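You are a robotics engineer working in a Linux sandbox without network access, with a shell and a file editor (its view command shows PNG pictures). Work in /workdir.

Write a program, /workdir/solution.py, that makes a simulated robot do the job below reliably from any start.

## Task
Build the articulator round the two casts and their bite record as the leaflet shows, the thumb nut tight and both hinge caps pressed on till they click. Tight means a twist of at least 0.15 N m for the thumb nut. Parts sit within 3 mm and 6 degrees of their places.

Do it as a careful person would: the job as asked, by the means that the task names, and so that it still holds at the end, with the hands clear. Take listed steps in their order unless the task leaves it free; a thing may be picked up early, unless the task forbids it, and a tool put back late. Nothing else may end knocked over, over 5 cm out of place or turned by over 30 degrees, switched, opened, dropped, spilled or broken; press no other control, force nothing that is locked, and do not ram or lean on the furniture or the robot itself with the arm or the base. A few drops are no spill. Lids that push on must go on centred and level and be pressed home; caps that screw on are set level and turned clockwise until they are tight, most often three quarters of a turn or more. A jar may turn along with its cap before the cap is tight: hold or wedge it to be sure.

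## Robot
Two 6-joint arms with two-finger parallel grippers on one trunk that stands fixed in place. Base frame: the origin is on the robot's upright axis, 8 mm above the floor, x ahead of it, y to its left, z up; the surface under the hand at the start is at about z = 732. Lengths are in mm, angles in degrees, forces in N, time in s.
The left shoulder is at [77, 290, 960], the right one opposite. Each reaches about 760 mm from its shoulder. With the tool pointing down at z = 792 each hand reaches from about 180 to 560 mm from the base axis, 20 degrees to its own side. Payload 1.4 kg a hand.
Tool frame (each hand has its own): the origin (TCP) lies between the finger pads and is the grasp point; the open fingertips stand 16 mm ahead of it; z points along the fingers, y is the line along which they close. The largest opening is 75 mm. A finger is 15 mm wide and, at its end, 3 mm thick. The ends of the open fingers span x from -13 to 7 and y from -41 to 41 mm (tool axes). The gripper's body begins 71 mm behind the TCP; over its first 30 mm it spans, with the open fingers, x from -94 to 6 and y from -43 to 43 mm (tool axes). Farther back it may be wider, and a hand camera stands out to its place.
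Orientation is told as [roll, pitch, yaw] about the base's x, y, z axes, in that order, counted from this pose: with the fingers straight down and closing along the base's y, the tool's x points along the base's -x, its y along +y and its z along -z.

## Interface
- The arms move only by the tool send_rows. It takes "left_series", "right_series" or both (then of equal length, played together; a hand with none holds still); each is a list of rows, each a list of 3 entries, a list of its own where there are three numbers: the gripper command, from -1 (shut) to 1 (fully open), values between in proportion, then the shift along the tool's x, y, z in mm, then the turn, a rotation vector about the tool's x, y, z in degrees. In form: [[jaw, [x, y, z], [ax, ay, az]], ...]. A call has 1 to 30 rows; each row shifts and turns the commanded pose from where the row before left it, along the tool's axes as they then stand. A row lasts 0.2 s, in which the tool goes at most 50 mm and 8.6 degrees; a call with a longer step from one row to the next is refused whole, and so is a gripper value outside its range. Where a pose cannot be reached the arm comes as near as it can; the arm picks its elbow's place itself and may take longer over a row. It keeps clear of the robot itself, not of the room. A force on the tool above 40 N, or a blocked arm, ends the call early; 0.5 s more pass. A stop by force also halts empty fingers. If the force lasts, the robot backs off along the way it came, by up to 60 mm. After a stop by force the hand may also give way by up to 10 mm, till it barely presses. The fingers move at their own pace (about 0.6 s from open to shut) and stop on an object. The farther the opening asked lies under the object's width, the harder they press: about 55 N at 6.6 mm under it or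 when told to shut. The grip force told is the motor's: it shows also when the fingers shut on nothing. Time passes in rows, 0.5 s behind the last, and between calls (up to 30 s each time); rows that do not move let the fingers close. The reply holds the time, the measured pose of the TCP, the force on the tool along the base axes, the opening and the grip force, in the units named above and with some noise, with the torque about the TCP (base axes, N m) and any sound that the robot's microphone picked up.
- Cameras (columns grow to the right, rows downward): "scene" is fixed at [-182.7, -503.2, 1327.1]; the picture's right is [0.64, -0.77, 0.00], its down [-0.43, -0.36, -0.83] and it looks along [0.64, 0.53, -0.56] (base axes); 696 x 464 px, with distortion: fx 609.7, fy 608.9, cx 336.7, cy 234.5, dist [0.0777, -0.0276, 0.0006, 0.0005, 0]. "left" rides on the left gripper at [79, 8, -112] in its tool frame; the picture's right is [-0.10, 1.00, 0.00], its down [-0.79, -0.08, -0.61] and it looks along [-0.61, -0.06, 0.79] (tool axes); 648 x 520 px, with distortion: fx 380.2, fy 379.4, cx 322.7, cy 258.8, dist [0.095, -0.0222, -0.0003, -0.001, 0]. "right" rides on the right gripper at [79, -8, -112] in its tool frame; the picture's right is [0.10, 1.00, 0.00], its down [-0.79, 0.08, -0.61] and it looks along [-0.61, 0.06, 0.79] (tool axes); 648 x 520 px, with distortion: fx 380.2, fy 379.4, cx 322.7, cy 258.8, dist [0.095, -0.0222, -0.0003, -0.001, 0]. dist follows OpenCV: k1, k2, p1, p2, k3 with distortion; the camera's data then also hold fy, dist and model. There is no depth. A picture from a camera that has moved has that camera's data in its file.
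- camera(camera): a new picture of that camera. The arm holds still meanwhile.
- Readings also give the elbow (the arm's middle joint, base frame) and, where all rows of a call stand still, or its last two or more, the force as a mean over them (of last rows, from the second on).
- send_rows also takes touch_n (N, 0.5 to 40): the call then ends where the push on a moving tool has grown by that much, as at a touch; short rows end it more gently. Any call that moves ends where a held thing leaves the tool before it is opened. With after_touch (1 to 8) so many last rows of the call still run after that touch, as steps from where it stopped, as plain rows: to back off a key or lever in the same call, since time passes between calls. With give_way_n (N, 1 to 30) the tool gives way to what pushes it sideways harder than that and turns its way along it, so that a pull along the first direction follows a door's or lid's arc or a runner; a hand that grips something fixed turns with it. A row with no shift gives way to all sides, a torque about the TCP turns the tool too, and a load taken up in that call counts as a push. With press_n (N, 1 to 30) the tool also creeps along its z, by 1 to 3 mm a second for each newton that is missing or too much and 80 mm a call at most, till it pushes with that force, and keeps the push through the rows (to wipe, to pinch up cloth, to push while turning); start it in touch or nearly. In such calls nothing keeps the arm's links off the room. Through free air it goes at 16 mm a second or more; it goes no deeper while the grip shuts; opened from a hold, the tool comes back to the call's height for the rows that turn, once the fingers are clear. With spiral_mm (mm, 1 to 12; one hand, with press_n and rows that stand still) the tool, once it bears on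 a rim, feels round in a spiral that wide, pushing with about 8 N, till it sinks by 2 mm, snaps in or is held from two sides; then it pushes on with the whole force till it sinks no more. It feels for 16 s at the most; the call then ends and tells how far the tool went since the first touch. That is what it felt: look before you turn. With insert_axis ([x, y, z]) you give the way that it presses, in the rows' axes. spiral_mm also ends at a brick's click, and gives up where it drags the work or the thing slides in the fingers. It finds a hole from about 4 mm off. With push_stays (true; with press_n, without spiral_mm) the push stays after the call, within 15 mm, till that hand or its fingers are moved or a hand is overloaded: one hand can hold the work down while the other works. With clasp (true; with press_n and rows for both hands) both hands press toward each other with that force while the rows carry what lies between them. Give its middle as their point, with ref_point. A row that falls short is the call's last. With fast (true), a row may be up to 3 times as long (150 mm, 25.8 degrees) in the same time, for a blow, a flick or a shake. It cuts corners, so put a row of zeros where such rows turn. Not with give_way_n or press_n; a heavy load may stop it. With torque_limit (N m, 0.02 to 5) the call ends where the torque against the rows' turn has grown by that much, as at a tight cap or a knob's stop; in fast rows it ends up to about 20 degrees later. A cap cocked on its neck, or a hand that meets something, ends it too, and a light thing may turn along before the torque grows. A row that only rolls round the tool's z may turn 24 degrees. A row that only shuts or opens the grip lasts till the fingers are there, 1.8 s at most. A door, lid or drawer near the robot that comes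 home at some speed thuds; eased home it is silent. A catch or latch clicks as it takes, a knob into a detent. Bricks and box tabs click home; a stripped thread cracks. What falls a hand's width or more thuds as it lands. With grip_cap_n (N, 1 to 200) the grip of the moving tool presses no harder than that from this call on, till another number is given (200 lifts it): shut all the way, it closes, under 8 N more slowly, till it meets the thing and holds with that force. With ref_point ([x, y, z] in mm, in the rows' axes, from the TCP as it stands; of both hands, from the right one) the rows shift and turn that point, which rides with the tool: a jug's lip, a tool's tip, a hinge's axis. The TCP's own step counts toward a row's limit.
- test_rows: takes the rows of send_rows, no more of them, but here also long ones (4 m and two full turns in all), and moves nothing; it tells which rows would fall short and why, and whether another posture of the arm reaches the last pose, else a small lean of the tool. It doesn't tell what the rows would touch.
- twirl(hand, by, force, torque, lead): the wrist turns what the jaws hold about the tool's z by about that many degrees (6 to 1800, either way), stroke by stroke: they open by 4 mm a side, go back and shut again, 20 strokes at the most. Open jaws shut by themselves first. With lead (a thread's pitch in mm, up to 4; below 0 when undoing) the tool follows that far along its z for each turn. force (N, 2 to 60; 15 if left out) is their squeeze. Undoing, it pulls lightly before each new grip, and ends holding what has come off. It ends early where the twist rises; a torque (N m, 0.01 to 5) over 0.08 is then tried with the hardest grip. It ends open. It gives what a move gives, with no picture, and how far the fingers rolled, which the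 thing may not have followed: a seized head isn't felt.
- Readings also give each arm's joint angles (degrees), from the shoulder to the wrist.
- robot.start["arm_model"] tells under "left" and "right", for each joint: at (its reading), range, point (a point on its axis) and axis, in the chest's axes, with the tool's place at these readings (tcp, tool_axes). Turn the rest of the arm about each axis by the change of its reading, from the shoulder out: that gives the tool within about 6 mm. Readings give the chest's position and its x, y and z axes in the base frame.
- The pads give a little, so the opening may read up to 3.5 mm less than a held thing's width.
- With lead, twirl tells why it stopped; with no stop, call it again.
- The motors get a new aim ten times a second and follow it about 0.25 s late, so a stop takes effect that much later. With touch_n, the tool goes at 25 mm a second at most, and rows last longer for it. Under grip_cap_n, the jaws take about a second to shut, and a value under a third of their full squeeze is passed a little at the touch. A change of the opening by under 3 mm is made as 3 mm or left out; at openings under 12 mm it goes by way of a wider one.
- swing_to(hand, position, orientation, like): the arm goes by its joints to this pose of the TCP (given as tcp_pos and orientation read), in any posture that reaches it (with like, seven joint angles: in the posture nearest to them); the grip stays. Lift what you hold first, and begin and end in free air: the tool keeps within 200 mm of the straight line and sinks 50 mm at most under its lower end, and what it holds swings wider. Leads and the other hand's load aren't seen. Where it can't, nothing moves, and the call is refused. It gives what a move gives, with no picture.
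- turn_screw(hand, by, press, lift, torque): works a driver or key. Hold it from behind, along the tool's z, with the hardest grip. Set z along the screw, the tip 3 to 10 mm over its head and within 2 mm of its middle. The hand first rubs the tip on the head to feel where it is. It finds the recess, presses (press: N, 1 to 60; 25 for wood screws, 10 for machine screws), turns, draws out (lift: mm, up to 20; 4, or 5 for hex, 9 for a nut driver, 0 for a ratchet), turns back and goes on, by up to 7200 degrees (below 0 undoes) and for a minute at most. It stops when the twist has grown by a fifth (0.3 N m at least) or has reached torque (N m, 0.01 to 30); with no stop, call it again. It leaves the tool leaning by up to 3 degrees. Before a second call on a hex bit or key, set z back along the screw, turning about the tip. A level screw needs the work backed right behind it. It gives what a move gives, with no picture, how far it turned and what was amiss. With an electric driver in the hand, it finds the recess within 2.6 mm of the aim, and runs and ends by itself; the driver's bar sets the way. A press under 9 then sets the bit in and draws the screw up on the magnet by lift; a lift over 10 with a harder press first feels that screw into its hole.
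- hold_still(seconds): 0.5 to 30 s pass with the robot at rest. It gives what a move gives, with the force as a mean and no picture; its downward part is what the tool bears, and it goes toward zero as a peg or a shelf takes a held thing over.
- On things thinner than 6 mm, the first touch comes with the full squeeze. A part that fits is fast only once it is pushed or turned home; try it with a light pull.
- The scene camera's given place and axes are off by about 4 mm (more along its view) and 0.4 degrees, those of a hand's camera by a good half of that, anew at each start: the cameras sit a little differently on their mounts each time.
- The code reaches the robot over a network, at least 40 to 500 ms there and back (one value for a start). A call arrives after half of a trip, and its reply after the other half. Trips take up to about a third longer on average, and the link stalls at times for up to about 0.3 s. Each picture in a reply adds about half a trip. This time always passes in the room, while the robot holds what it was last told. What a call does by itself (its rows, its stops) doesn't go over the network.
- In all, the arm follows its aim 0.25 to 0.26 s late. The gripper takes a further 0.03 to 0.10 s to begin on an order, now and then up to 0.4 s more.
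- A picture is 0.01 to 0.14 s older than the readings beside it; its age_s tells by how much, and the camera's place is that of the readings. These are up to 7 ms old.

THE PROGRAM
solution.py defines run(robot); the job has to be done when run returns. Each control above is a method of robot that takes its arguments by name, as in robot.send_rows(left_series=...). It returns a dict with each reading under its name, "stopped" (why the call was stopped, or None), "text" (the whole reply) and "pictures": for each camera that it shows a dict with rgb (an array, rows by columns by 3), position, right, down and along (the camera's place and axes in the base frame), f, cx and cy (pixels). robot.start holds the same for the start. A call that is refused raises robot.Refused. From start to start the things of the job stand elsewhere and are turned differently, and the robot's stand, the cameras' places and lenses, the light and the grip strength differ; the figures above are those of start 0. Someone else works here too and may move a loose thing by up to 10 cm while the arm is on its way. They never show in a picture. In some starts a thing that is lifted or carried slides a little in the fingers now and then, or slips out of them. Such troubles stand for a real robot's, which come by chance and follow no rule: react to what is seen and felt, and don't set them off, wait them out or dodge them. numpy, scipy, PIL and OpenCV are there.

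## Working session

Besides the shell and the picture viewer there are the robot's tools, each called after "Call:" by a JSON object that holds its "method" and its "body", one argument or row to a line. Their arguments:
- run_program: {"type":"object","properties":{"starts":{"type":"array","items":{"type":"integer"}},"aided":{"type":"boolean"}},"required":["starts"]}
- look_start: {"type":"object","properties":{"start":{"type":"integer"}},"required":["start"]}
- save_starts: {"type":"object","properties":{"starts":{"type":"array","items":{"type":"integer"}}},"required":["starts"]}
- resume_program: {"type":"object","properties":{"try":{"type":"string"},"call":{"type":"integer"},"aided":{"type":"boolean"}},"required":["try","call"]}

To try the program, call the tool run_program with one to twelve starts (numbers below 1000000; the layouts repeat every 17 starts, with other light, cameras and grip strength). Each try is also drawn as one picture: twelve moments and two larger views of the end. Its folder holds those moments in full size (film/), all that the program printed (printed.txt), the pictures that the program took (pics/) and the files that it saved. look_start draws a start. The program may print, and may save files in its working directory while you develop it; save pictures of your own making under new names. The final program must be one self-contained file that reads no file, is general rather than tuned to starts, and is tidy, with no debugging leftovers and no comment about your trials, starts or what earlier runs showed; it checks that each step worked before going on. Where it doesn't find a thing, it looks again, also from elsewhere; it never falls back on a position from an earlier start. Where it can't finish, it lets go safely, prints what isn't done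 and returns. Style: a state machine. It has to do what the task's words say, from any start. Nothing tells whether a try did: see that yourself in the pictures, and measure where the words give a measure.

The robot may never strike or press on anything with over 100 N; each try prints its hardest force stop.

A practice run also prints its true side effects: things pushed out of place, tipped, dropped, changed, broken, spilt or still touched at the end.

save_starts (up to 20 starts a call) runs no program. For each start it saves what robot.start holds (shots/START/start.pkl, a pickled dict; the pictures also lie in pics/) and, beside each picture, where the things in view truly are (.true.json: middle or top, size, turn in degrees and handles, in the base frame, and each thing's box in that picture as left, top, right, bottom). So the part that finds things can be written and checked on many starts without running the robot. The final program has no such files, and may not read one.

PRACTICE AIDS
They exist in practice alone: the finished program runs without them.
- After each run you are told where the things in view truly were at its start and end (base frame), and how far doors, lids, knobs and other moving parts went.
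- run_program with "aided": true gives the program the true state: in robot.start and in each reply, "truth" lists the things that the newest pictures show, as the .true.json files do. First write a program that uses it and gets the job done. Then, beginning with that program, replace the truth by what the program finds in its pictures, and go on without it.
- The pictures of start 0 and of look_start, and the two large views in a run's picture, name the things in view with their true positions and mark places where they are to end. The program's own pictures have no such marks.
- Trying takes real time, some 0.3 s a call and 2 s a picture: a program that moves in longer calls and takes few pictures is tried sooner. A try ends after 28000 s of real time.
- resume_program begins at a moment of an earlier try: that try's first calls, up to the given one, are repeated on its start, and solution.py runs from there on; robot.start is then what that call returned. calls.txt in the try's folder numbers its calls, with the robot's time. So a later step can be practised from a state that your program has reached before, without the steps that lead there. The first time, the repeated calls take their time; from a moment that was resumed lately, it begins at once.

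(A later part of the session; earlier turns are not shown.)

```bash
cd /workdir; diff -u bak/src_l src | head -260
```

```text
diff -u bak/src_l/g_hand.py src/g_hand.py
--- bak/src_l/g_hand.py	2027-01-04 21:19:10.574093465 +0000
+++ src/g_hand.py	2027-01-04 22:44:27.627003756 +0000
@@ -55,6 +55,9 @@
     def blocked(self):
         return norm(self.reading("ft_force")) > 12
 
+    def is_at(self, joints):
+        return np.abs(joints - self.joints).max() <= 1
+
     def joints_for(self, tool):
         return self.linkage.joints_for(tool @ inverse(self.tool.rest))
 
diff -u bak/src_l/i_planner.py src/i_planner.py
--- bak/src_l/i_planner.py	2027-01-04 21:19:10.574151475 +0000
+++ src/i_planner.py	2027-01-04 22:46:47.664192668 +0000
@@ -3,7 +3,9 @@
 # ---------------------------------------------------------------------------
 
 TILTS = [quarter + tilt for quarter in (-180, -90, 0, 90) for tilt in (0, 12, 24, 36, 44, 49, 51, 54, 66, 78)]
-CARRY_HEIGHT = 75.0
+OVER_LOW, OVER_TALL = 35.0, 75.0    # heights over the bench that clear the low and the tall loose parts
+PULLS = (0, 60, 130)                # mm by which a way may bend toward the shoulder
+BENCH_EDGE = -180.0                 # in the frame's axes
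 STOPOVER_COST = 4.0
 STROKE_STEP = 8.0
 PARKED = np.array([-20.0, -13.0, 108.0, 60.0, 90.0, 0.0])
@@ -42,11 +44,16 @@
             np.r_[tool_balls[:, 3], np.full(len(links), 45.0)])
 
 
+def stretch(joints):
+    """The cost of an elbow that is nearly straight."""
+    return (max(0, 60 - joints[2]) / 18) ** 2
+
+
 class Room:
     """All that one arm has to keep clear of: the things but for those left out, and the parts to come at their places."""
 
     def __init__(self, world, hand, left_out=(), to_come=(), other_joints=PARKED):
-        self.hand, self.bench = hand, world.bench.placed[2, 3]
+        self.world, self.hand, self.bench = world, hand, world.bench.placed[2, 3]
         self.things = [planes for part in to_come for planes in screens_of(part.shape, world.place_of(part))]
         for thing in world.things:
             if thing.found and thing not in left_out:
@@ -71,15 +78,12 @@
         hand, balls = self.hand, gripper_balls(round(self.hand.gap))
         if held:
             balls = np.vstack([balls, np.c_[apply(held.rest, held.shape.skin), np.full(len(held.shape.skin), 2.0)]])
-        ends = [hand.tool_at(joints) for joints in (hand.joints, goal)]
-        heights = [(apply(end, balls[:, :3])[:, 2] - balls[:, 3]).min() - self.bench for end in ends]
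         wanted = [min(self.clearance(hand.joints, balls) - 2, 8), 18, min(self.clearance(goal, balls) - 2, 8)]
         direct = hand.line(hand.joints, goal, 15)
         if len(direct) < 6 and min(self.clearance(joints, balls) for joints in direct) > min(wanted):
             return [direct]
         best = -np.inf, None
-        for level, pull in itertools.product(CARRY_HEIGHT + np.arange(0, 160, 25), (0, 60, 130)):
-            stops = [hand.joints, *(self.above(end, level - height, pull) for end, height in zip(ends, heights)), goal]
+        for stops in self.routes(goal, balls, held):
             legs = [hand.line(a, b, pace) for a, b, pace in zip(stops, stops[1:], (15, 22, 15))]
             short = min(min(self.clearance(joints, balls) for joints in leg) - need for leg, need in zip(legs, wanted))
             if short > best[0]:
@@ -90,8 +94,33 @@
             raise Setback("there is no clear way")
         return best[1]
 
-    def above(self, tool, rise, pull):
-        return within_range(self.hand.joints_for(shifted(tool, rot("z", self.bearing(tool[:3, 3])) @ [-pull, 0, max(rise, 0)])))
+    def routes(self, goal, balls, held):
+        """The corners of the ways to try, the best first. A pull below zero leads away from the bench's edge."""
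+        def above(joints, level, pull):
+            tool = self.hand.tool_at(joints)
+            rise = max(self.bench + level - (apply(tool, balls[:, :3])[:, 2] - balls[:, 3]).min(), 0)
+            heading = yaw_of(self.world.site) if pull < 0 else self.bearing(tool[:3, 3])
+            return within_range(self.hand.joints_for(shifted(tool, rot("z", heading) @ [-pull, 0, rise])))
+
+        start, lowest, pulls = self.hand.joints, OVER_TALL, zip(PULLS, PULLS)
+        if held:
+            ahead = apply(inverse(self.world.site), held.middle)[0]
+            pulls = itertools.product([*PULLS, *(ahead - line for line in (-50, 10) if ahead < line - 15)], PULLS)
+            if all(part.found and not (part.loose and part.middle[2] > self.bench + 10) for part in self.world.parts):
+                lowest = OVER_LOW
+        routes = ([start, above(start, level, first), above(goal, level, last), goal]
+                  for level, (first, last) in itertools.product(np.arange(lowest, 240, 25), pulls))
+        return sorted(routes, key=lambda stops: self.peril(stops, held) + 5 * sum(map(stretch, stops))) if held else routes
+
+    def peril(self, stops, held):
+        """How easily the part would go over the bench's edge on this way; the deeper it falls, the farther it bounces."""
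+        back, total = inverse(self.world.site), 0.0
+        middles = [apply(back @ self.hand.tool_at(joints) @ held.rest, held.shape.middle) for joints in stops]
+        for here, there, step in zip(middles, middles[1:], np.diff(stops, axis=0)):
+            ahead, _, height = np.linspace(here, there, 9).T
+            chances = np.exp(2 * (BENCH_EDGE - ahead) / np.maximum(height, 10))
+            total += max(norm(there - here), 4 * np.abs(step).max()) * (0.02 + chances.mean())
+        return total
 
     def bearing(self, point):
         x, y, _ = point - SHOULDER * [1, SIDE[self.hand.name], 1]
@@ -114,7 +143,7 @@
             joints = self.hand.joints_for(shifted(tool, lift * UP))
             if leeway(joints) < 2:
                 return np.inf
-            cost += (max(0, 10 - leeway(joints)) / 8) ** 2 + (max(0, 60 - joints[2]) / 18) ** 2
+            cost += (max(0, 10 - leeway(joints)) / 8) ** 2 + stretch(joints)
             cost += (joints[5] / 130) ** 2 + ((joints[4] - 90) / 50) ** 2
         return cost
 
diff -u bak/src_l/j_job.py src/j_job.py
--- bak/src_l/j_job.py	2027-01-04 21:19:10.574131745 +0000
+++ src/j_job.py	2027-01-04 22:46:47.663905977 +0000
@@ -11,7 +11,7 @@
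 DIP = np.array([0, 0.45, 0, 0, 0, 0])
 WITH_PLAY = (LOWER_CAST, RECORD, UPPER_CAST, ARM, NUT, CAP)
 WELL_SEATED, JUST_SEATED = (2.2, 4.0), (3.0, 6.0)   # mm and degrees
-MOST_SETBACKS, MOST_VISITS = 10, 60
+MOST_REPEATS, MOST_SETBACKS, MOST_VISITS = 5, 10, 60
 MOST_TURNS, MOST_RETIGHTENINGS = 10, 3
 BEARING_DOWN, DRAWING = 8.0, 4.0                    # N
 BINDING, TIGHT = 0.17, 0.42                         # N m as read, of which about 0.1 is the joints' friction
@@ -31,13 +31,17 @@
         self.visits, self.setbacks, self.silent_presses = (collections.Counter() for _ in range(3))
 
     def run(self):
-        state = self.prepare
+        state, trail = self.prepare, collections.deque(maxlen=2 * MOST_REPEATS + 1)
         while state:
-            self.visits[state.__name__, self.part] += 1
-            if self.visits[state.__name__, self.part] > MOST_VISITS:
+            trail.append((state.__name__, self.part))
+            self.visits[trail[-1]] += 1
+            if self.visits[trail[-1]] > MOST_VISITS:
+                print(f"{state.__name__}: tried too often")
                 state = self.finish
             try:
                 self.listen()
+                if state in (self.lift, self.bring) and trail.count(trail[-1]) > MOST_REPEATS:
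+                    raise Setback("it gets no further")
                 state = state()
             except (Setback, self.robot.Refused) as trouble:
                 print(f"{state.__name__}, {self.part.name if self.part else 'bench'}: {trouble}")
@@ -123,7 +127,7 @@
 
     def travel(self, hand, joints):
         hand.synchronise()
-        if np.abs(joints - hand.joints).max() > 1:
+        if not hand.is_at(joints):
             held = self.held if hand is self.hand else None
             for leg in Room(self.world, hand, [held], other_joints=hand.other.joints).way(joints, held):
                 hand.follow(leg)
@@ -408,8 +412,9 @@
         if not assured and not any(sight.shows_articulator for sight in self.look_from_aside()):
             self.world.frame.found = False
             raise Setback("the frame is not where it was")
-        off = self.hand.missing(self.holding_at(self.mouth + 15), self.lead)
-        return self.insert if norm(off * [1, 1, 1, 80, 80, 80]) < 12 else self.carry
+        goal = self.holding_at(self.mouth + 15)
+        near = norm(self.hand.missing(goal, self.lead) * [1, 1, 1, 80, 80, 80]) < 12
+        return self.insert if near or self.hand.is_at(self.hand.joints_for(goal)) else self.carry
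 
     # States: fitting
 
```

```bash
cd /workdir; sed -n 1,430p src/h_world.py
```

```text
# ---------------------------------------------------------------------------
# Finding the things and keeping track of them
# ---------------------------------------------------------------------------

MODEL_ERROR = spread(0.15, 0.1)
CAMERA_ERROR = spread(0.5, 0.15)
ANYWHERE = spread([40, 40, 0.15], [0.15, 0.15, 15])
NUDGED = spread([4, 4, 0.1], [0.1, 0.1, 5])
PLAY = spread([1.5, 1.5, 0.5], [0.8, 0.8, 2])
SLID = spread(3, 5)
TUMBLED = spread(5, [10, 10, 6])
LYING = spread([5, 5, 0.5], [1, 1, 6])
SLIDING = spread([6, 0.3, 7], [1.5, 9, 1.5])
LEVEL = spread([1e3, 1e3, 0.6], [0.9, 0.9, 1e3])
GOOD_FIT, SURE_FIT = 0.5, 0.8


def carried(doubt, frame):
    """A doubt about a frame, in the axes that the frame is given in."""
    return adjoint(frame) @ doubt @ adjoint(frame).T


def in_fingers(rest, doubt):
    return carried(doubt, inverse(rest) @ pose(PAD))


def about_middle(shape, rest, doubt):
    return carried(doubt, pose(shape.middle, rest[:3, :3].T))


class Thing(Node):
    def __init__(self, belief, name, kind, seat=(0, 0, 0), base=None):
        self.name, self.kind, self.shape, self.seat, self.base = name, kind, kind.shape, pose(seat), base
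        self.found = self.fallen = self.set_on = self.fastened = False
        self.best_score = self.lead_over_twins = 0.0
        self.mishaps = collections.Counter()
        super().__init__(belief, None, np.eye(4), np.zeros((6, 6)))

    def attach(self, parent, rest, doubt):
        super().attach(parent, rest, self.possible(doubt))

    def possible(self, doubt):
        """A round thing's turn about its own axis neither shows nor matters, and a post cannot turn in its socket."""
        keep = np.array([1, 1, 1, 1, 1, self.kind.period != ROUND and not (self.kind is POST and self.set_on)])
        return doubt * keep * keep[:, None]

    def unsettle(self):
        self.belief.loosen(self, self.slack, 1.0)

    @property
    def slack(self):
        """How it may have moved unnoticed."""
        steady = self.loose and not self.leaning
        return self.possible(PLAY if self.done else about_middle(self.shape, self.rest, NUDGED) if steady else SLID)

    @property
    def loose(self):
        """Whether it rests on the bench, rather than in the fingers or in another thing."""
        return self.parent.parent is None

    @property
    def leaning(self):
        return self.fallen and apply(self.rest - self.shape.laid_down(self.rest), self.shape.skin)[:, 2].max() > 3

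    def lie_flat(self):
        """A fallen part that leans on nothing lies flat on the bench, whatever a picture seems to say."""
        if self.fallen and self.loose and not self.leaning:
            flat = self.shape.laid_down(self.rest)
            self.belief.learn(self.parent, self, flat, np.linalg.inv(about_middle(self.shape, flat, LEVEL / 4)))

    @property
    def middle(self):
        return apply(self.placed, self.shape.middle)

    @property
    def sought(self):
        """Whether to look out for it: it is missing, or what was taken for it has never fitted very well."""
        doubtful = not self.found or (self.loose and self.best_score < SURE_FIT)
        return doubtful and not self.fallen and self.name not in IN_STAND

    @property
    def done(self):
        return self.set_on and (self.fastened or self.kind not in (NUT, CAP))

    @property
    def meeting(self):
        """The point of it at which it meets what it goes onto."""
        return self.kind.lead + max(self.base.seat[2, 3] - self.seat[2, 3], 0) * UP

    def centred(self, at):
        """The pose, shifted onto the middle of what the part goes onto."""
        return shifted(at, apply(self.base.placed @ inverse(self.base.seat) @ self.seat - at, self.meeting) * [1, 1, 0])

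    def misfit(self, place):
        """The shift of its middle, its turn and its tilt, counted from a place."""
        off = inverse(place) @ self.placed
        turn = 0.0 if self.kind.period == ROUND else wrap(yaw_of(off), self.kind.period)
        return self.middle - apply(place, self.shape.middle), turn, tilt_of(off)

    def sits(self, place, limits):
        shift, turn, tilt = self.misfit(place)
        if self.kind in (NUT, CAP) and not self.fastened:
            shift, tilt = (shift - np.clip(shift[2], 0, self.kind.proud - 1) * UP) * [0.45, 0.45, 1], tilt / 2
        return norm(shift) < limits[0] and np.hypot(turn, tilt) < limits[1]

    def turns(self, first=0.0):
        return np.array([upright(0, 0, 0, first + yaw) for yaw in np.arange(0, 360, self.kind.period)])


class World:
    def __init__(self, robot):
        self.robot, self.belief = robot, Belief()
        self.bench = Node(self.belief, None, pose((0, 0, 738)), spread([0, 0, 15], [0.03, 0.03, 0]))
        self.left, self.right = self.hands = [Hand(robot, self.belief, name) for name in SIDE]
        self.left.other, self.right.other = self.right, self.left
        self.frame, self.leaflet, self.stand = fixtures = [
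            Thing(self.belief, *named) for named in (("frame", FRAME), ("leaflet", LEAFLET), ("stand", STAND))]
        self.named = {thing.name: thing for thing in fixtures}
        for name, kind, seat, base in STEPS:
            self.named[name] = Thing(self.belief, name, kind, seat, self.named[base])
        self.things = list(self.named.values())
        self.parts = self.things[len(fixtures):]
        self.site = None

    def study_fingers(self, hand):
        """Finds how the camera sits on its mount from the outlines of the fingers."""
        fit = Fit(hand.picture(), finger_outlines(hand.gap), *self.belief.expect(hand.camera, hand.tool), reach=20)
        if fit.score > GOOD_FIT:
            self.belief.learn(hand.camera, hand.tool, fit.at, fit.information, fit.pull)

    def look(self, hand):
        sight = Sight(self, hand, hand.picture())
        sight.study()
        return sight

    def settle(self, part, placed):
        """Takes a part that has fallen to be where it was found."""
        if part.kind.reversible and tilt_of(placed) > 90:
            placed = placed @ pose(part.shape.middle, rot("x", 180)) @ pose(-part.shape.middle)
        parent = next((holder for holder, place in self.sockets(part)
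                       if norm(apply(placed - holder.placed @ place, part.kind.lead) * [1, 1, 0.4]) < 8
                       and tilt_of(placed) < 20), self.bench)
        part.found = part.fallen = True
        part.attach(parent, inverse(parent.placed) @ placed, spread(1.5, 2))
        part.lie_flat()

    def laid_down(self, shape, placed):
        return self.bench.placed @ shape.laid_down(inverse(self.bench.placed) @ placed)

    def sockets(self, part):
        """What the part can be stuck into, and where."""
        holes = [(self.stand, turn @ pose(IN_STAND[part.name])) for turn in self.stand.turns() if part.name in IN_STAND]
        return holes + [(self.frame, other.seat) for other in self.parts if other.kind is part.kind]

    def solids(self, but):
        return [planes for thing in self.things if thing.found and but not in (thing, thing.parent)
                for planes in screens_of(thing.shape, thing.placed)]

    def vacant(self, thing, position):
        """Whether the thing could lie there: over the bench, and not where another thing is."""
        return self.on_bench(position) and outside(self.solids(thing), position) > 2

    def jostle(self, share=0.1):
        """The frame and all that is on it may have shifted under a touch, but seated parts stay level and together."""
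        self.belief.loosen(self.frame, NUDGED / 200, 1.0)
        for part in self.parts:
            if part.parent is self.frame:
                self.belief.loosen(part, part.possible(share * PLAY), 1.0)
            if part.done:
                level = upright(*part.rest[:2, 3], part.seat[2, 3], yaw_of(part.rest))
                self.belief.learn(self.frame, part, level, np.linalg.inv(LEVEL))
                sideways = adjoint(pose(-part.meeting))[:2] / part.kind.play
                self.belief.learn(part.base, part, inverse(part.base.placed) @ part.centred(part.placed), sideways.T @ sideways)

    def place_of(self, part):
        """Where the leaflet draws the part."""
        return self.frame.placed @ part.seat

    def seat_of(self, part):
        return part.centred(self.place_of(part))

    def on_bench(self, positions):
        if self.site is None:
            return (np.abs(positions[..., :2] - [475, 0]) < [275, 500]).all(-1)
        return (np.abs(apply(inverse(self.site), positions)[..., :2] - [75, -25]) < [295, 495]).all(-1)


class Sight:
    """What one picture tells of the world."""

    def __init__(self, world, hand, view):
        self.world, self.belief, self.hand, self.camera, self.view = world, world.belief, hand, hand.camera, view
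        self.eye, self.gripper = hand.camera.placed, gripper_shape(round(hand.gap))
        self.confirmed, self.screened = {}, []

    def study(self):
        """Learns from the surest fits first, so that they guide the others."""
        world = self.world
        fits = {thing: self.fit(thing) for thing in world.things if thing.found and self.in_view(thing)}
        for thing in sorted(fits, key=lambda thing: -fits[thing].score * min(fits[thing].support, 40) ** 0.25):
            if fits[thing].seen > 0.15:
                self.track(thing)
        self.screened = [thing for thing, fit in fits.items() if fit.seen < 0.25]
        for thing in world.things:
            if thing.sought and (thing is world.frame or world.frame.parent):
                self.find(thing)

    @property
    def shows_articulator(self):
        frame = self.world.frame
        return frame.found and any(thing is frame or thing.set_on for thing in self.confirmed)

    def in_view(self, thing):
        middle = apply(inverse(self.eye), thing.middle)
        return middle[2] > 30 and norm(middle[:2]) - thing.shape.radius < middle[2]

    def screens(self, thing, at):
        """The solids that may hide the thing, in the camera's axes."""
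        screens = screens_of(self.gripper, inverse(self.camera.rest))
        middle, back, other_hand = apply(at, thing.shape.middle), inverse(self.eye), self.hand.other
        others = [(other.shape, at @ other.rest if other.parent is thing else back @ other.placed)
                  for other in self.world.things if other is not thing and other.found]
        for shape, other_at in others + [(gripper_shape(round(other_hand.gap)), back @ other_hand.tool.placed)]:
            there = apply(other_at, shape.middle)
            if norm(unit(there) - unit(middle)) < shape.radius / norm(there) + thing.shape.radius / norm(middle) + 0.05:
                screens += screens_of(shape, other_at)
        return screens

    def fit(self, thing, slack=None):
        expected, doubt = self.belief.expect(self.camera, thing)
        return self.fit_near(thing, expected, doubt if slack is None else 3 * doubt + slack)

    def fit_near(self, thing, expected, doubt):
        """The best fit within the doubt, by way of a search where that spans more than a few pixels."""
        shape, view, doubt, screens = thing.shape, self.view, doubt + MODEL_ERROR, self.screens(thing, expected)
        fits = [Fit(view, shape, expected, doubt, screens, 5)]
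        if fits[0].seen > 0.15 and fits[0].score < 0.93:
            blur, guesses = fits[0].outline.variants(expected, doubt)
            if blur > 2:
                starts = search(view, shape, guesses, screens, 2 * int(min(1.5 * blur + 2, 45)), thing.kind.colour, 2)
                fits += [Fit(view, shape, expected, doubt, screens, 6, start) for _, start in starts]
        return max(fits, key=lambda fit: fit.merit)

    def track(self, thing):
        fit = self.fit(thing)
        held = thing.parent is self.hand.tool
        if fit.seen > 0.35 and (fit.score < 0.8 or held):
            slack = thing.possible(in_fingers(thing.rest, SLIDING)) if held else thing.slack
            moved = self.fit_slidden(thing, slack) if held else self.fit(thing, slack)
            if moved.merit > fit.merit + 0.08 and moved.score > GOOD_FIT + 0.05 and moved.seen > 0.3:
                self.belief.loosen(thing, slack, 1.0)
                fit = moved
        if fit.score > GOOD_FIT and fit.seen > 0.2:
            self.learn(thing, fit)
        elif thing.loose and fit.seen > 0.5 and fit.score < 0.3 and thing is not self.world.leaflet:
            thing.found = False
        if thing.kind.twins and thing.loose and fit.score > 0.35 and fit.seen > 0.2:
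            self.tell_from_twins(thing, fit.at)

    def tell_from_twins(self, thing, at):
        """Adds up the evidence, picture by picture, for the pose against those that look much like it."""
        own, *others = (Fit(self.view, thing.shape, at @ twin, 10 * MODEL_ERROR, self.screens(thing, at @ twin), 4).evidence
                        for twin in (np.eye(4), *thing.kind.twins))
        thing.lead_over_twins = leads = 0.8 * thing.lead_over_twins + own - np.array(others)
        if leads.min() < 0:
            thing.attach(thing.parent, thing.rest @ thing.kind.twins[leads.argmin()], NUDGED / 4)
            thing.lead_over_twins = -leads.min()

    def fit_slidden(self, thing, slack):
        """A held thing slides down along the pads and turns about the line between them."""
        expected, doubt = self.belief.expect(self.camera, thing)
        screens, down = self.screens(thing, expected), self.hand.tool.placed[2, :3] * [-1, 0, -1]
        guesses = [inverse(self.camera.rest) @ pose(PAD, rot("y", turn)) @ pose(slide * down - PAD) @ thing.rest
                   for turn in (-36, -27, -19, -12, -7, -3, 0, 3, 7, 12, 19, 27, 36) for slide in range(-4, 21, 4)]
        starts = [start for _, start in search(self.view, thing.shape, guesses, screens, 8, thing.kind.colour, 4)]
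        fits = [Fit(self.view, thing.shape, expected, doubt + slack + MODEL_ERROR, screens, 6, start)
                for start in starts + [expected]]
        return max(fits, key=lambda fit: fit.merit)

    def learn(self, thing, fit):
        error = MODEL_ERROR * (100 if thing is self.world.leaflet else 25 if thing.fallen and thing.loose else 1)
        self.belief.learn(self.camera, thing, fit.at, fit.information, fit.pull, error)
        thing.lie_flat()
        self.eye, thing.best_score = self.camera.placed, max(thing.best_score, fit.score)
        self.confirmed[thing] = fit.score

    def find(self, thing):
        """Looks for a thing that stands upright anywhere on the bench."""
        world, finds = self.world, []
        bench, doubt = self.belief.expect(self.camera, world.bench)
        score, seen = (0.45, 0.2) if thing is world.leaflet else (0.6, 0.6)
        score = thing.best_score + 0.1 if thing.found else score
        score, reaches = (SURE_FIT, (12, 24, 36)) if world.site is None else (score, (8,))
        for rest, reach in itertools.product(self.proposals(thing)[:10], reaches):
            prior = carried(doubt, inverse(rest)) + thing.possible(ANYWHERE) + MODEL_ERROR
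            fit = Fit(self.view, thing.shape, bench @ rest, prior, self.screens(thing, bench @ rest), reach)
            if fit.score > score and fit.seen > seen and self.coloured(thing, fit):
                finds.append((fit, rest))
        if not finds:
            return
        fit, rest = max(finds, key=lambda find: find[0].score)
        thing.attach(world.bench, rest, ANYWHERE)
        thing.found, thing.best_score, thing.lead_over_twins = True, 0.0, 0.0
        self.learn(thing, fit)
        if thing.kind.twins:
            self.tell_from_twins(thing, fit.at)
        if world.site is None:
            world.site = thing.placed
        if thing is world.stand:
            self.fill_stand()

    def coloured(self, thing, fit):
        inner = (fit.outline.pixels - 3 * fit.outline.normals)[fit.outline.contour]
        return not thing.kind.colour or self.view.sample(inner[None], self.view.colour(thing.kind.colour)).mean() > 0.3

    def proposals(self, thing, stances=(np.eye(4),), floors=(0,)):
        """Poses, at these heights over the bench, in which the thing would fit the picture, the likeliest first."""
        world, shape, found = self.world, thing.shape, []
        bench, reach = inverse(self.eye) @ world.bench.placed, 16 + 2 * int(min(shape.radius / 12, 14))
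        spots = self.behind_frame if thing is world.leaflet else self.blobs if thing.kind.colour else self.sweep
        for stance in stances:
            for rests in spots(thing, bench, stance, floors):
                guesses = [bench @ rest @ stance for rest in rests]
                screens = self.screens(thing, guesses[0])
                for score, start in search(self.view, shape, guesses, screens, reach, thing.kind.colour, 3):
                    start = start @ inverse(stance)
                    position = self.on_plane(bench, start[:3, 3], rests[0][2, 3])
                    found.append((score, upright(*position, yaw_of(inverse(bench) @ start)) @ stance))
        return [rest for _, rest in sorted(found, key=lambda item: -item[0])]

    def explain(self, but):
        """Marks the gripper and the edges of all known things in the view."""
        known = self.gripper_mask()
        for thing in self.world.things:
            if thing.found and thing is not but:
                at = inverse(self.eye) @ thing.placed
                outline = Outline(self.view, thing.shape, at, self.screens(thing, at), None)
                half = outline.normals[:, ::-1] * [1, -1] * outline.length[:, None] / 2
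                dashes = np.stack([outline.pixels - half, outline.pixels + half], 1).round().astype(np.int32)
                cv2.polylines(known, dashes, False, 1, 8 if thing is self.world.leaflet else 4)
        self.view.explain(known)

    def strokes(self):
        """The rays to both ends of each straight edge in the picture that is not explained."""
        view = self.view
        ends = cv2.createLineSegmentDetector().detect(cv2.cvtColor(view.rgb, cv2.COLOR_RGB2GRAY))[0].reshape(-1, 2, 2)
        explained = view.sample(np.linspace(ends[:, 0], ends[:, 1], 12), view.explained).mean(0) > 0.7
        return view.rays(ends).reshape(-1, 2, 3)[(norm(ends[:, 0] - ends[:, 1]) > 20) & ~explained] @ self.eye[:3, :3].T

    def support(self, points):
        """How clearly the picture shows an edge along each column of points."""
        pixels = self.view.project(apply(inverse(self.eye), points))
        bins = direction_bins((pixels[-1] - pixels[0])[:, ::-1] * [1, -1])
        x, y = np.clip(pixels.round().astype(int), -1, [self.view.width, self.view.height]).T + SEARCH_PAD
        return np.array(self.view.edges)[bins[:, None], y, x].mean(1)

    def gripper_mask(self):
        mask = np.zeros(self.view.rgb.shape[:2], np.uint8)
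        for corners in self.gripper.corners:
            hull = cv2.convexHull(self.view.project(apply(inverse(self.camera.rest), corners)).astype(np.int32))
            cv2.polylines(cv2.fillConvexPoly(mask, hull, 1), [hull], True, 1, 9)
        return mask

    def fill_stand(self):
        """The posts and the pin stand in the stand's holes; each is confirmed before it is gripped."""
        world = self.world
        nearer = min(world.stand.turns(), key=lambda turn: norm(apply(world.stand.placed @ turn, IN_STAND["left post"])
                                                                - world.frame.middle))
        for name, hole in IN_STAND.items():
            thing = world.named[name]
            if thing.parent in (None, world.stand):
                lean = 2.0 if thing.kind is PIN else 0.5
                thing.attach(world.stand, nearer @ pose(hole), spread([0.4, 0.4, 0.3], [lean, lean, 1.5]))
                thing.found = True

    @staticmethod
    def on_plane(bench, ray, height):
        """Where a ray meets the level plane at a height over the bench, in the bench's axes."""
        eye, way = inverse(bench)[:3, 3], ray @ bench[:3, :3]
        return eye + way * (height - eye[2]) / min(way[2], -1e-6)

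    def behind_frame(self, *_):
        site = inverse(self.world.bench.placed) @ self.world.site
        yield [site @ upright(x, y, 0, yaw) for x in range(190, 320, 30) for y in range(-120, 121, 40) for yaw in (-4, 0, 4)]

    def blobs(self, thing, bench, stance, floors):
        """For each patch of the thing's colour and size, the ways in which it might lie there."""
        world, shape = self.world, thing.shape
        mask = (self.view.colour(thing.kind.colour) > 0.5) * (1 - self.gripper_mask())
        mask = cv2.morphologyEx(mask, cv2.MORPH_OPEN, np.ones((3, 3), np.uint8))
        _, _, stats, centres = cv2.connectedComponentsWithStats(mask)
        middle, solids, found = apply(stance, shape.middle)[2], world.solids(thing), []
        for area, ray in zip(stats[1:, cv2.CC_STAT_AREA], self.view.rays(centres)[1:]):
            for floor in floors:
                position = self.on_plane(bench, ray, floor + middle)
                size = shape.radius * self.view.focal[0] / max(apply(bench, position)[2], 1)
                there = apply(world.bench.placed, position)
                if 0.3 < area / size ** 2 < 5 and world.vacant(thing, there):
                    if not floor or outside(solids, there - middle * UP) < 8:
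                        yaws = thing.kind.yaws(stance, 15 if shape.radius < 60 else 7.5)
                        found.append((-area, [upright(*position[:2], floor, yaw) for yaw in yaws]))
        return [rests for _, rests in sorted(found, key=lambda item: item[0])[:8]]

    def sweep(self, thing, bench, *_, cell=1.5):
        """The likeliest places of a flat thing's outline, in the picture redrawn as if taken from straight above."""
        middle = thing.shape.middle[2]
        y, x = np.mgrid[-560:660:cell, 180:860:cell].astype(np.float32)
        pixels = self.view.project(apply(bench, np.stack([x, y, np.full_like(x, 2 * middle)], -1)))
        rows, columns = np.nonzero(self.view.inside(pixels))
        if not len(rows):
            return []
        window = np.s_[rows.min():rows.max() + 1, columns.min():columns.max() + 1]
        x, y, pixels = x[window], y[window], pixels[window]
        shown = padded(self.view.inside(pixels).astype(np.float32), 0)
        maps = [layer * shown for layer in edge_maps(self.view.sample(pixels))]
        points, _, outward, _, contour = thing.shape.seen_from(1e4 * UP + 1)
        chosen = np.flatnonzero(contour)[::max(1, contour.sum() // 60)]
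        found = []
        for yaw in np.arange(0, thing.kind.period, 4):
            turn = rot("z", yaw).T
            offsets = np.round(points[chosen] @ turn / cell).astype(int) + SEARCH_PAD
            score = sum(maps[b][row:row + x.shape[0]:2, column:column + x.shape[1]:2]
                        for b, (column, row, _) in zip(direction_bins(outward[chosen] @ turn), offsets))
            _, top, _, (column, row) = cv2.minMaxLoc(score)
            position = np.array([x[2 * row, 2 * column], y[2 * row, 2 * column], middle])
            if top > 0.4 * len(chosen) and self.world.vacant(thing, apply(self.world.bench.placed, position)):
                found.append((-top, [upright(*position[:2], 0, yaw)]))
        return [rests for _, rests in sorted(found, key=lambda item: item[0])[:4]]
```

```bash
cd /workdir; sed -n 1,300p src/i_planner.py
```

```text
# ---------------------------------------------------------------------------
# Choosing grasps and ways that are within reach and clear of everything
# ---------------------------------------------------------------------------

TILTS = [quarter + tilt for quarter in (-180, -90, 0, 90) for tilt in (0, 12, 24, 36, 44, 49, 51, 54, 66, 78)]
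OVER_LOW, OVER_TALL = 35.0, 75.0    # heights over the bench that clear the low and the tall loose parts
PULLS = (0, 60, 130)                # mm by which a way may bend toward the shoulder
BENCH_EDGE = -180.0                 # in the frame's axes
STOPOVER_COST = 4.0
STROKE_STEP = 8.0
PARKED = np.array([-20.0, -13.0, 108.0, 60.0, 90.0, 0.0])


def block(*spans):
    return halfspaces(list(itertools.product(*spans)))


TRUNK = [block((-200, 168), (-470, 470), (820, 905)), block((-200, 50), (-50, 50), (0, 1800))]
BENCH = block((-200, 1500), (-1500, 1500), (-100, 0))
SURROUNDINGS = [block((-400, 500), (-1200, -495), (-100, 185)), block((50, 500), (-1200, -570), (0, 420)),
                block((345, 600), (-1200, 1200), (0, 1200)), block((-200, 500), (462, 1200), (0, 70))]
WRIST_BALLS = np.array([(x, y, -88, 20) for x in (-78, -55, -32, -10) for y in (-34, -11, 11, 34)]
                       + [(-100, y, -77, 14) for y in (-30, 0, 30)] + [(-44, 0, z, 38) for z in (-120, -145, -170)]
                       + [(x, 0, -132 + 0.2 * x, 12) for x in (5, 25, 45, 62)] + [(84, 0, -119, 23)], float)


@functools.lru_cache(maxsize=None)
def gripper_balls(gap):
    """Rows of centre and radius that fill the fingers, the wrist and the camera."""
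    balls, sections = [], np.array(FINGER_SECTIONS[::-1], float)
    for z in (14, 9, 3, -4, -12, -21, -32, -45, -60):
        back, inner, outer = (np.interp(z, sections[:, 0], column) for column in sections.T[1:])
        radius = (outer - inner) / 2
        for x in np.linspace(back + radius, 6.2 - radius, int((6.2 - back) / (5 + radius)) + 2):
            balls += [(x, side * (gap / 2 + inner + radius), z, radius) for side in (1, -1)]
    return np.vstack([balls, WRIST_BALLS])


def arm_balls(hand, joints, tool_balls):
    points, axes, _ = chain(hand.name, joints)
    wrist_motor = points[4] + 60 * SIDE[hand.name] * axes[4]
    links = np.vstack([np.linspace(points[2], points[3], 7), points[3:5].mean(0), wrist_motor])
    return (np.vstack([apply(hand.tool_at(joints), tool_balls[:, :3]), links]),
            np.r_[tool_balls[:, 3], np.full(len(links), 45.0)])


def stretch(joints):
    """The cost of an elbow that is nearly straight."""
    return (max(0, 60 - joints[2]) / 18) ** 2


class Room:
    """All that one arm has to keep clear of: the things but for those left out, and the parts to come at their places."""

    def __init__(self, world, hand, left_out=(), to_come=(), other_joints=PARKED):
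        self.world, self.hand, self.bench = world, hand, world.bench.placed[2, 3]
        self.things = [planes for part in to_come for planes in screens_of(part.shape, world.place_of(part))]
        for thing in world.things:
            if thing.found and thing not in left_out:
                margin = [0, 0, 0, 8 * (thing is world.leaflet)]
                self.things += [planes - margin for planes in screens_of(thing.shape, thing.placed)]
        solids = self.things + TRUNK + [BENCH @ inverse(world.bench.placed)]
        if world.site is not None:
            solids += [planes @ inverse(world.site) for planes in SURROUNDINGS]
        self.planes, self.firsts = np.vstack(solids), np.cumsum([0] + [len(planes) for planes in solids[:-1]])
        self.other = arm_balls(hand.other, other_joints, WRIST_BALLS)

    def distances(self, points):
        return np.maximum.reduceat(self.planes[:, :3] @ points.T + self.planes[:, 3:], self.firsts).min(0)

    def clearance(self, joints, tool_balls):
        centres, radii = arm_balls(self.hand, joints, tool_balls)
        between = (cdist(centres, self.other[0]) - self.other[1]).min(1) - 20
        return (np.minimum(self.distances(centres), between) - radii).min()

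    def way(self, goal, held=None):
        """Legs of joint angles from here to the goal: up, across and down."""
        hand, balls = self.hand, gripper_balls(round(self.hand.gap))
        if held:
            balls = np.vstack([balls, np.c_[apply(held.rest, held.shape.skin), np.full(len(held.shape.skin), 2.0)]])
        wanted = [min(self.clearance(hand.joints, balls) - 2, 8), 18, min(self.clearance(goal, balls) - 2, 8)]
        direct = hand.line(hand.joints, goal, 15)
        if len(direct) < 6 and min(self.clearance(joints, balls) for joints in direct) > min(wanted):
            return [direct]
        best = -np.inf, None
        for stops in self.routes(goal, balls, held):
            legs = [hand.line(a, b, pace) for a, b, pace in zip(stops, stops[1:], (15, 22, 15))]
            short = min(min(self.clearance(joints, balls) for joints in leg) - need for leg, need in zip(legs, wanted))
            if short > best[0]:
                best = short, [leg for leg, start in zip(legs, stops) if np.abs(leg[-1] - start).max() > 0.5]
            if short > 0:
                break
        if best[0] < -8:
            raise Setback("there is no clear way")
        return best[1]

    def routes(self, goal, balls, held):
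        """The corners of the ways to try, the best first. A pull below zero leads away from the bench's edge."""
        def above(joints, level, pull):
            tool = self.hand.tool_at(joints)
            rise = max(self.bench + level - (apply(tool, balls[:, :3])[:, 2] - balls[:, 3]).min(), 0)
            heading = yaw_of(self.world.site) if pull < 0 else self.bearing(tool[:3, 3])
            return within_range(self.hand.joints_for(shifted(tool, rot("z", heading) @ [-pull, 0, rise])))

        start, lowest, pulls = self.hand.joints, OVER_TALL, zip(PULLS, PULLS)
        if held:
            ahead = apply(inverse(self.world.site), held.middle)[0]
            pulls = itertools.product([*PULLS, *(ahead - line for line in (-50, 10) if ahead < line - 15)], PULLS)
            if all(part.found and not (part.loose and part.middle[2] > self.bench + 10) for part in self.world.parts):
                lowest = OVER_LOW
        routes = ([start, above(start, level, first), above(goal, level, last), goal]
                  for level, (first, last) in itertools.product(np.arange(lowest, 240, 25), pulls))
        return sorted(routes, key=lambda stops: self.peril(stops, held) + 5 * sum(map(stretch, stops))) if held else routes

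    def peril(self, stops, held):
        """How easily the part would go over the bench's edge on this way; the deeper it falls, the farther it bounces."""
        back, total = inverse(self.world.site), 0.0
        middles = [apply(back @ self.hand.tool_at(joints) @ held.rest, held.shape.middle) for joints in stops]
        for here, there, step in zip(middles, middles[1:], np.diff(stops, axis=0)):
            ahead, _, height = np.linspace(here, there, 9).T
            chances = np.exp(2 * (BENCH_EDGE - ahead) / np.maximum(height, 10))
            total += max(norm(there - here), 4 * np.abs(step).max()) * (0.02 + chances.mean())
        return total

    def bearing(self, point):
        x, y, _ = point - SHOULDER * [1, SIDE[self.hand.name], 1]
        return np.degrees(np.arctan2(y, x))

    def vantages(self, point, distances):
        """Poses of the tool from which its camera has a good view of the point."""
        for side in (-1, 1):
            for swing, tilt, away in itertools.product((25, 55, 70), (32, 20, 5, -10, 42), distances):
                attitude = rot("z", self.bearing(point) + side * swing) @ rot("y", -tilt) @ DOWNWARD
                tool = pose(point, attitude) @ pose((0.35 * away - 36, 0, -away))
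                if self.strain(tool, 0) < 3 and self.clearance(self.hand.joints_for(tool), gripper_balls(WIDE_OPEN)) > 20:
                    yield tool
                    break

    def strain(self, tool, rise):
        """How awkward it is for the arm to go straight up and down between the tool's pose and the rise above it."""
        cost = 0.0
        for lift in (0, rise):
            joints = self.hand.joints_for(shifted(tool, lift * UP))
            if leeway(joints) < 2:
                return np.inf
            cost += (max(0, 10 - leeway(joints)) / 8) ** 2 + stretch(joints)
            cost += (joints[5] / 130) ** 2 + ((joints[4] - 90) / 50) ** 2
        return cost

    def crowding(self, tool, rise, opening, watched):
        """How near the arm comes to other things there, and whether they hide the watched point."""
        balls = gripper_balls(opening).copy()
        balls[:, 3] += np.clip(0.12 * (9 - balls[:, 2]), 0, 5)
        clear = min(self.clearance(self.hand.joints_for(shifted(tool, lift * UP)), balls) for lift in (4, rise / 2, rise))
        eye = apply(tool, self.hand.camera.rest[:3, 3]) + rise / 2 * UP
        if clear < 0.5:
            return np.inf
        return (max(0, 6 - clear) / 2) ** 2 + 0.7 * hidden(self.things, eye, watched[None])[0]

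    def cost(self, tool, rise, opening):
        strain = self.strain(tool, rise)
        return strain if strain == np.inf else strain + self.crowding(tool, rise, opening, apply(tool, PAD))


@dataclass
class Move:
    """One carry of a part; pick and place are the tool's poses in the part's axes."""
    cost: float
    hand: Hand
    grip: Grip
    tilt: float
    pick: np.ndarray
    place: np.ndarray
    stopover: tuple = None      # what it is put on and where, if that is not yet its seat
    origin: tuple = None        # what it was taken from, and where


@dataclass
class Touch:
    """The shut fingers' tips bear on a spot of the part, counted from its middle, and may draw it along by a shift."""
    cost: float
    hand: Hand
    attitude: np.ndarray
    spot: np.ndarray
    shift: np.ndarray


@dataclass
class Stroke:
    """A grasp of the nut, counted from its middle, that the hand can turn from the yaw first down to the yaw last."""
    hand: Hand
    grasp: np.ndarray
    opening: float
    first: float
    last: float
    turned: float = 0.0

    @property
    def halfway(self):
        return (self.first + self.last) / 2

    @property
    def yaw(self):
        return self.halfway + wrap(yaw_of(self.hand.tool.placed @ inverse(self.grasp)) - self.halfway)

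    @property
    def middle(self):
        return (self.hand.tool.placed @ inverse(self.grasp))[:3, 3]

    def tool(self, middle, yaw):
        return pose(middle, rot("z", yaw)) @ self.grasp

    def arc(self, middle, yaw, pace=STROKE_STEP):
        """Joint angles that turn the hand to a yaw, while it soon gets to the given middle."""
        yaw = min(yaw, self.first + 2)
        shares = np.linspace(0, 1, max(int(abs(yaw - self.yaw) / pace) + 2, 4))[1:]
        soon = np.minimum(shares * max(abs(yaw - self.yaw) / 60, 1), 1)
        return [self.hand.joints_for(self.tool(self.middle + near * (middle - self.middle), self.yaw + share * (yaw - self.yaw)))
                for share, near in zip(shares, soon)]

    def drawn_arc(self, place):
        """The rest of the stroke, degree by degree, drawing the nut toward its place."""
        draw = np.clip(2 * (place[:3, 3] - self.middle), -3, 3) * [1, 1, 0]
        return self.arc(self.middle + draw - 0.5 * UP, self.last, 1.0)


def top_of(shape, at):
    return apply(at, np.vstack(shape.corners))[:, 2].max()


def hover(shape, at, tool):
    """How far above a grasp the tool is clear of the shape."""
    return max(top_of(shape, at) - apply(tool, PAD)[2] + 20, 30)


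def withdrawn(tool, rise):
    """The tool raised along the faces that lie between its fingers."""
    way = UP - tool[2, 1] * tool[:3, 1]
    return shifted(tool, rise * way / max(way[2], 0.75))


@functools.lru_cache(maxsize=None)
def grasp_of(grip, tilt):
    """The tool's pose in the part's axes, with the fingers leaning away from the camera by the tilt."""
    cosine, sine = np.cos(np.radians(tilt)), np.sin(np.radians(tilt))
    above_level = grip.low + 5.5 * abs(cosine) + 6 * abs(sine) - grip.level
    pad = upright(grip.x, 0, grip.level + np.clip(2 * cosine, -1, 1) * above_level, grip.yaw)
    return pad @ pose(rotation=rot("y", -tilt) @ DOWNWARD) @ pose(-PAD)


def slant(tool):
    """The cost of a grasp that is not straight from above, with the fingers side by side."""
    lean, heel = 180 - tilt_of(tool), np.degrees(np.arcsin(min(abs(tool[2, 1]), 1)))
    return (lean / 50) ** 2 + (heel / 15) ** 2 if lean < 60 and heel < 30 else np.inf


def fingertip(attitude):
    """The lowest point of the shut fingers, in the tool's axes."""
    return np.r_[np.tanh(-8 * attitude[2, :2]) * [5.5, 2.8], 15.5]


def touching(attitude, point):
    return pose(point, attitude) @ pose(-fingertip(attitude))


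def cheapest(holds):
    return min((cost for cost, _ in holds.values()), default=np.inf)


class Planner:
    def __init__(self, world, part, left_out=(), to_come=()):
        self.world, self.part = world, part
        self.rooms = [Room(world, hand, [part, *left_out], to_come) for hand in world.hands]

    def holds(self, at, mouth=0.0):
        """For each hand, grip and tilt that will do for the part at that pose: the cost and the grasp."""
        part, table, watched = self.part, {}, apply(at, self.part.shape.middle)
        turns = part.turns(np.degrees(np.arctan2(at[2, 1], at[2, 0])) if part.kind.period == ROUND else 0)
        for grip, tilt in itertools.product(part.kind.grips, TILTS):
            tools = [tool for tool in at @ turns @ grasp_of(grip, tilt) if tool[2, 2] < 0 and slant(tool) < np.inf]
            for room in self.rooms if tools else ():
                rise, key, best = max(hover(part.shape, at, tools[0]), mouth + 15), (room.hand, grip, tilt), np.inf
                strains = [room.strain(tool, rise) + slant(tool) + grip.cost / 2 + part.mishaps[key] for tool in tools]
                for i in np.argsort(strains):
                    if strains[i] >= best:
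                        break
                    cost = strains[i] + room.crowding(tools[i], rise, grip.opening, watched)
                    if cost < best:
                        best, table[key] = cost, (cost, inverse(at) @ tools[i])
        return table

    def picks(self):
        return self.holds(self.part.placed)

    def next_move(self, picks=None):
        """The first move of the cheapest way to the seat. Given picks of its own, the part only goes aside."""
        def best_move(holds, onward):
            moves = [Move(cost + onward[key][0], *key, grasp, *onward[key][1:])
                     for key, (cost, grasp) in holds.items() if key in onward]
```

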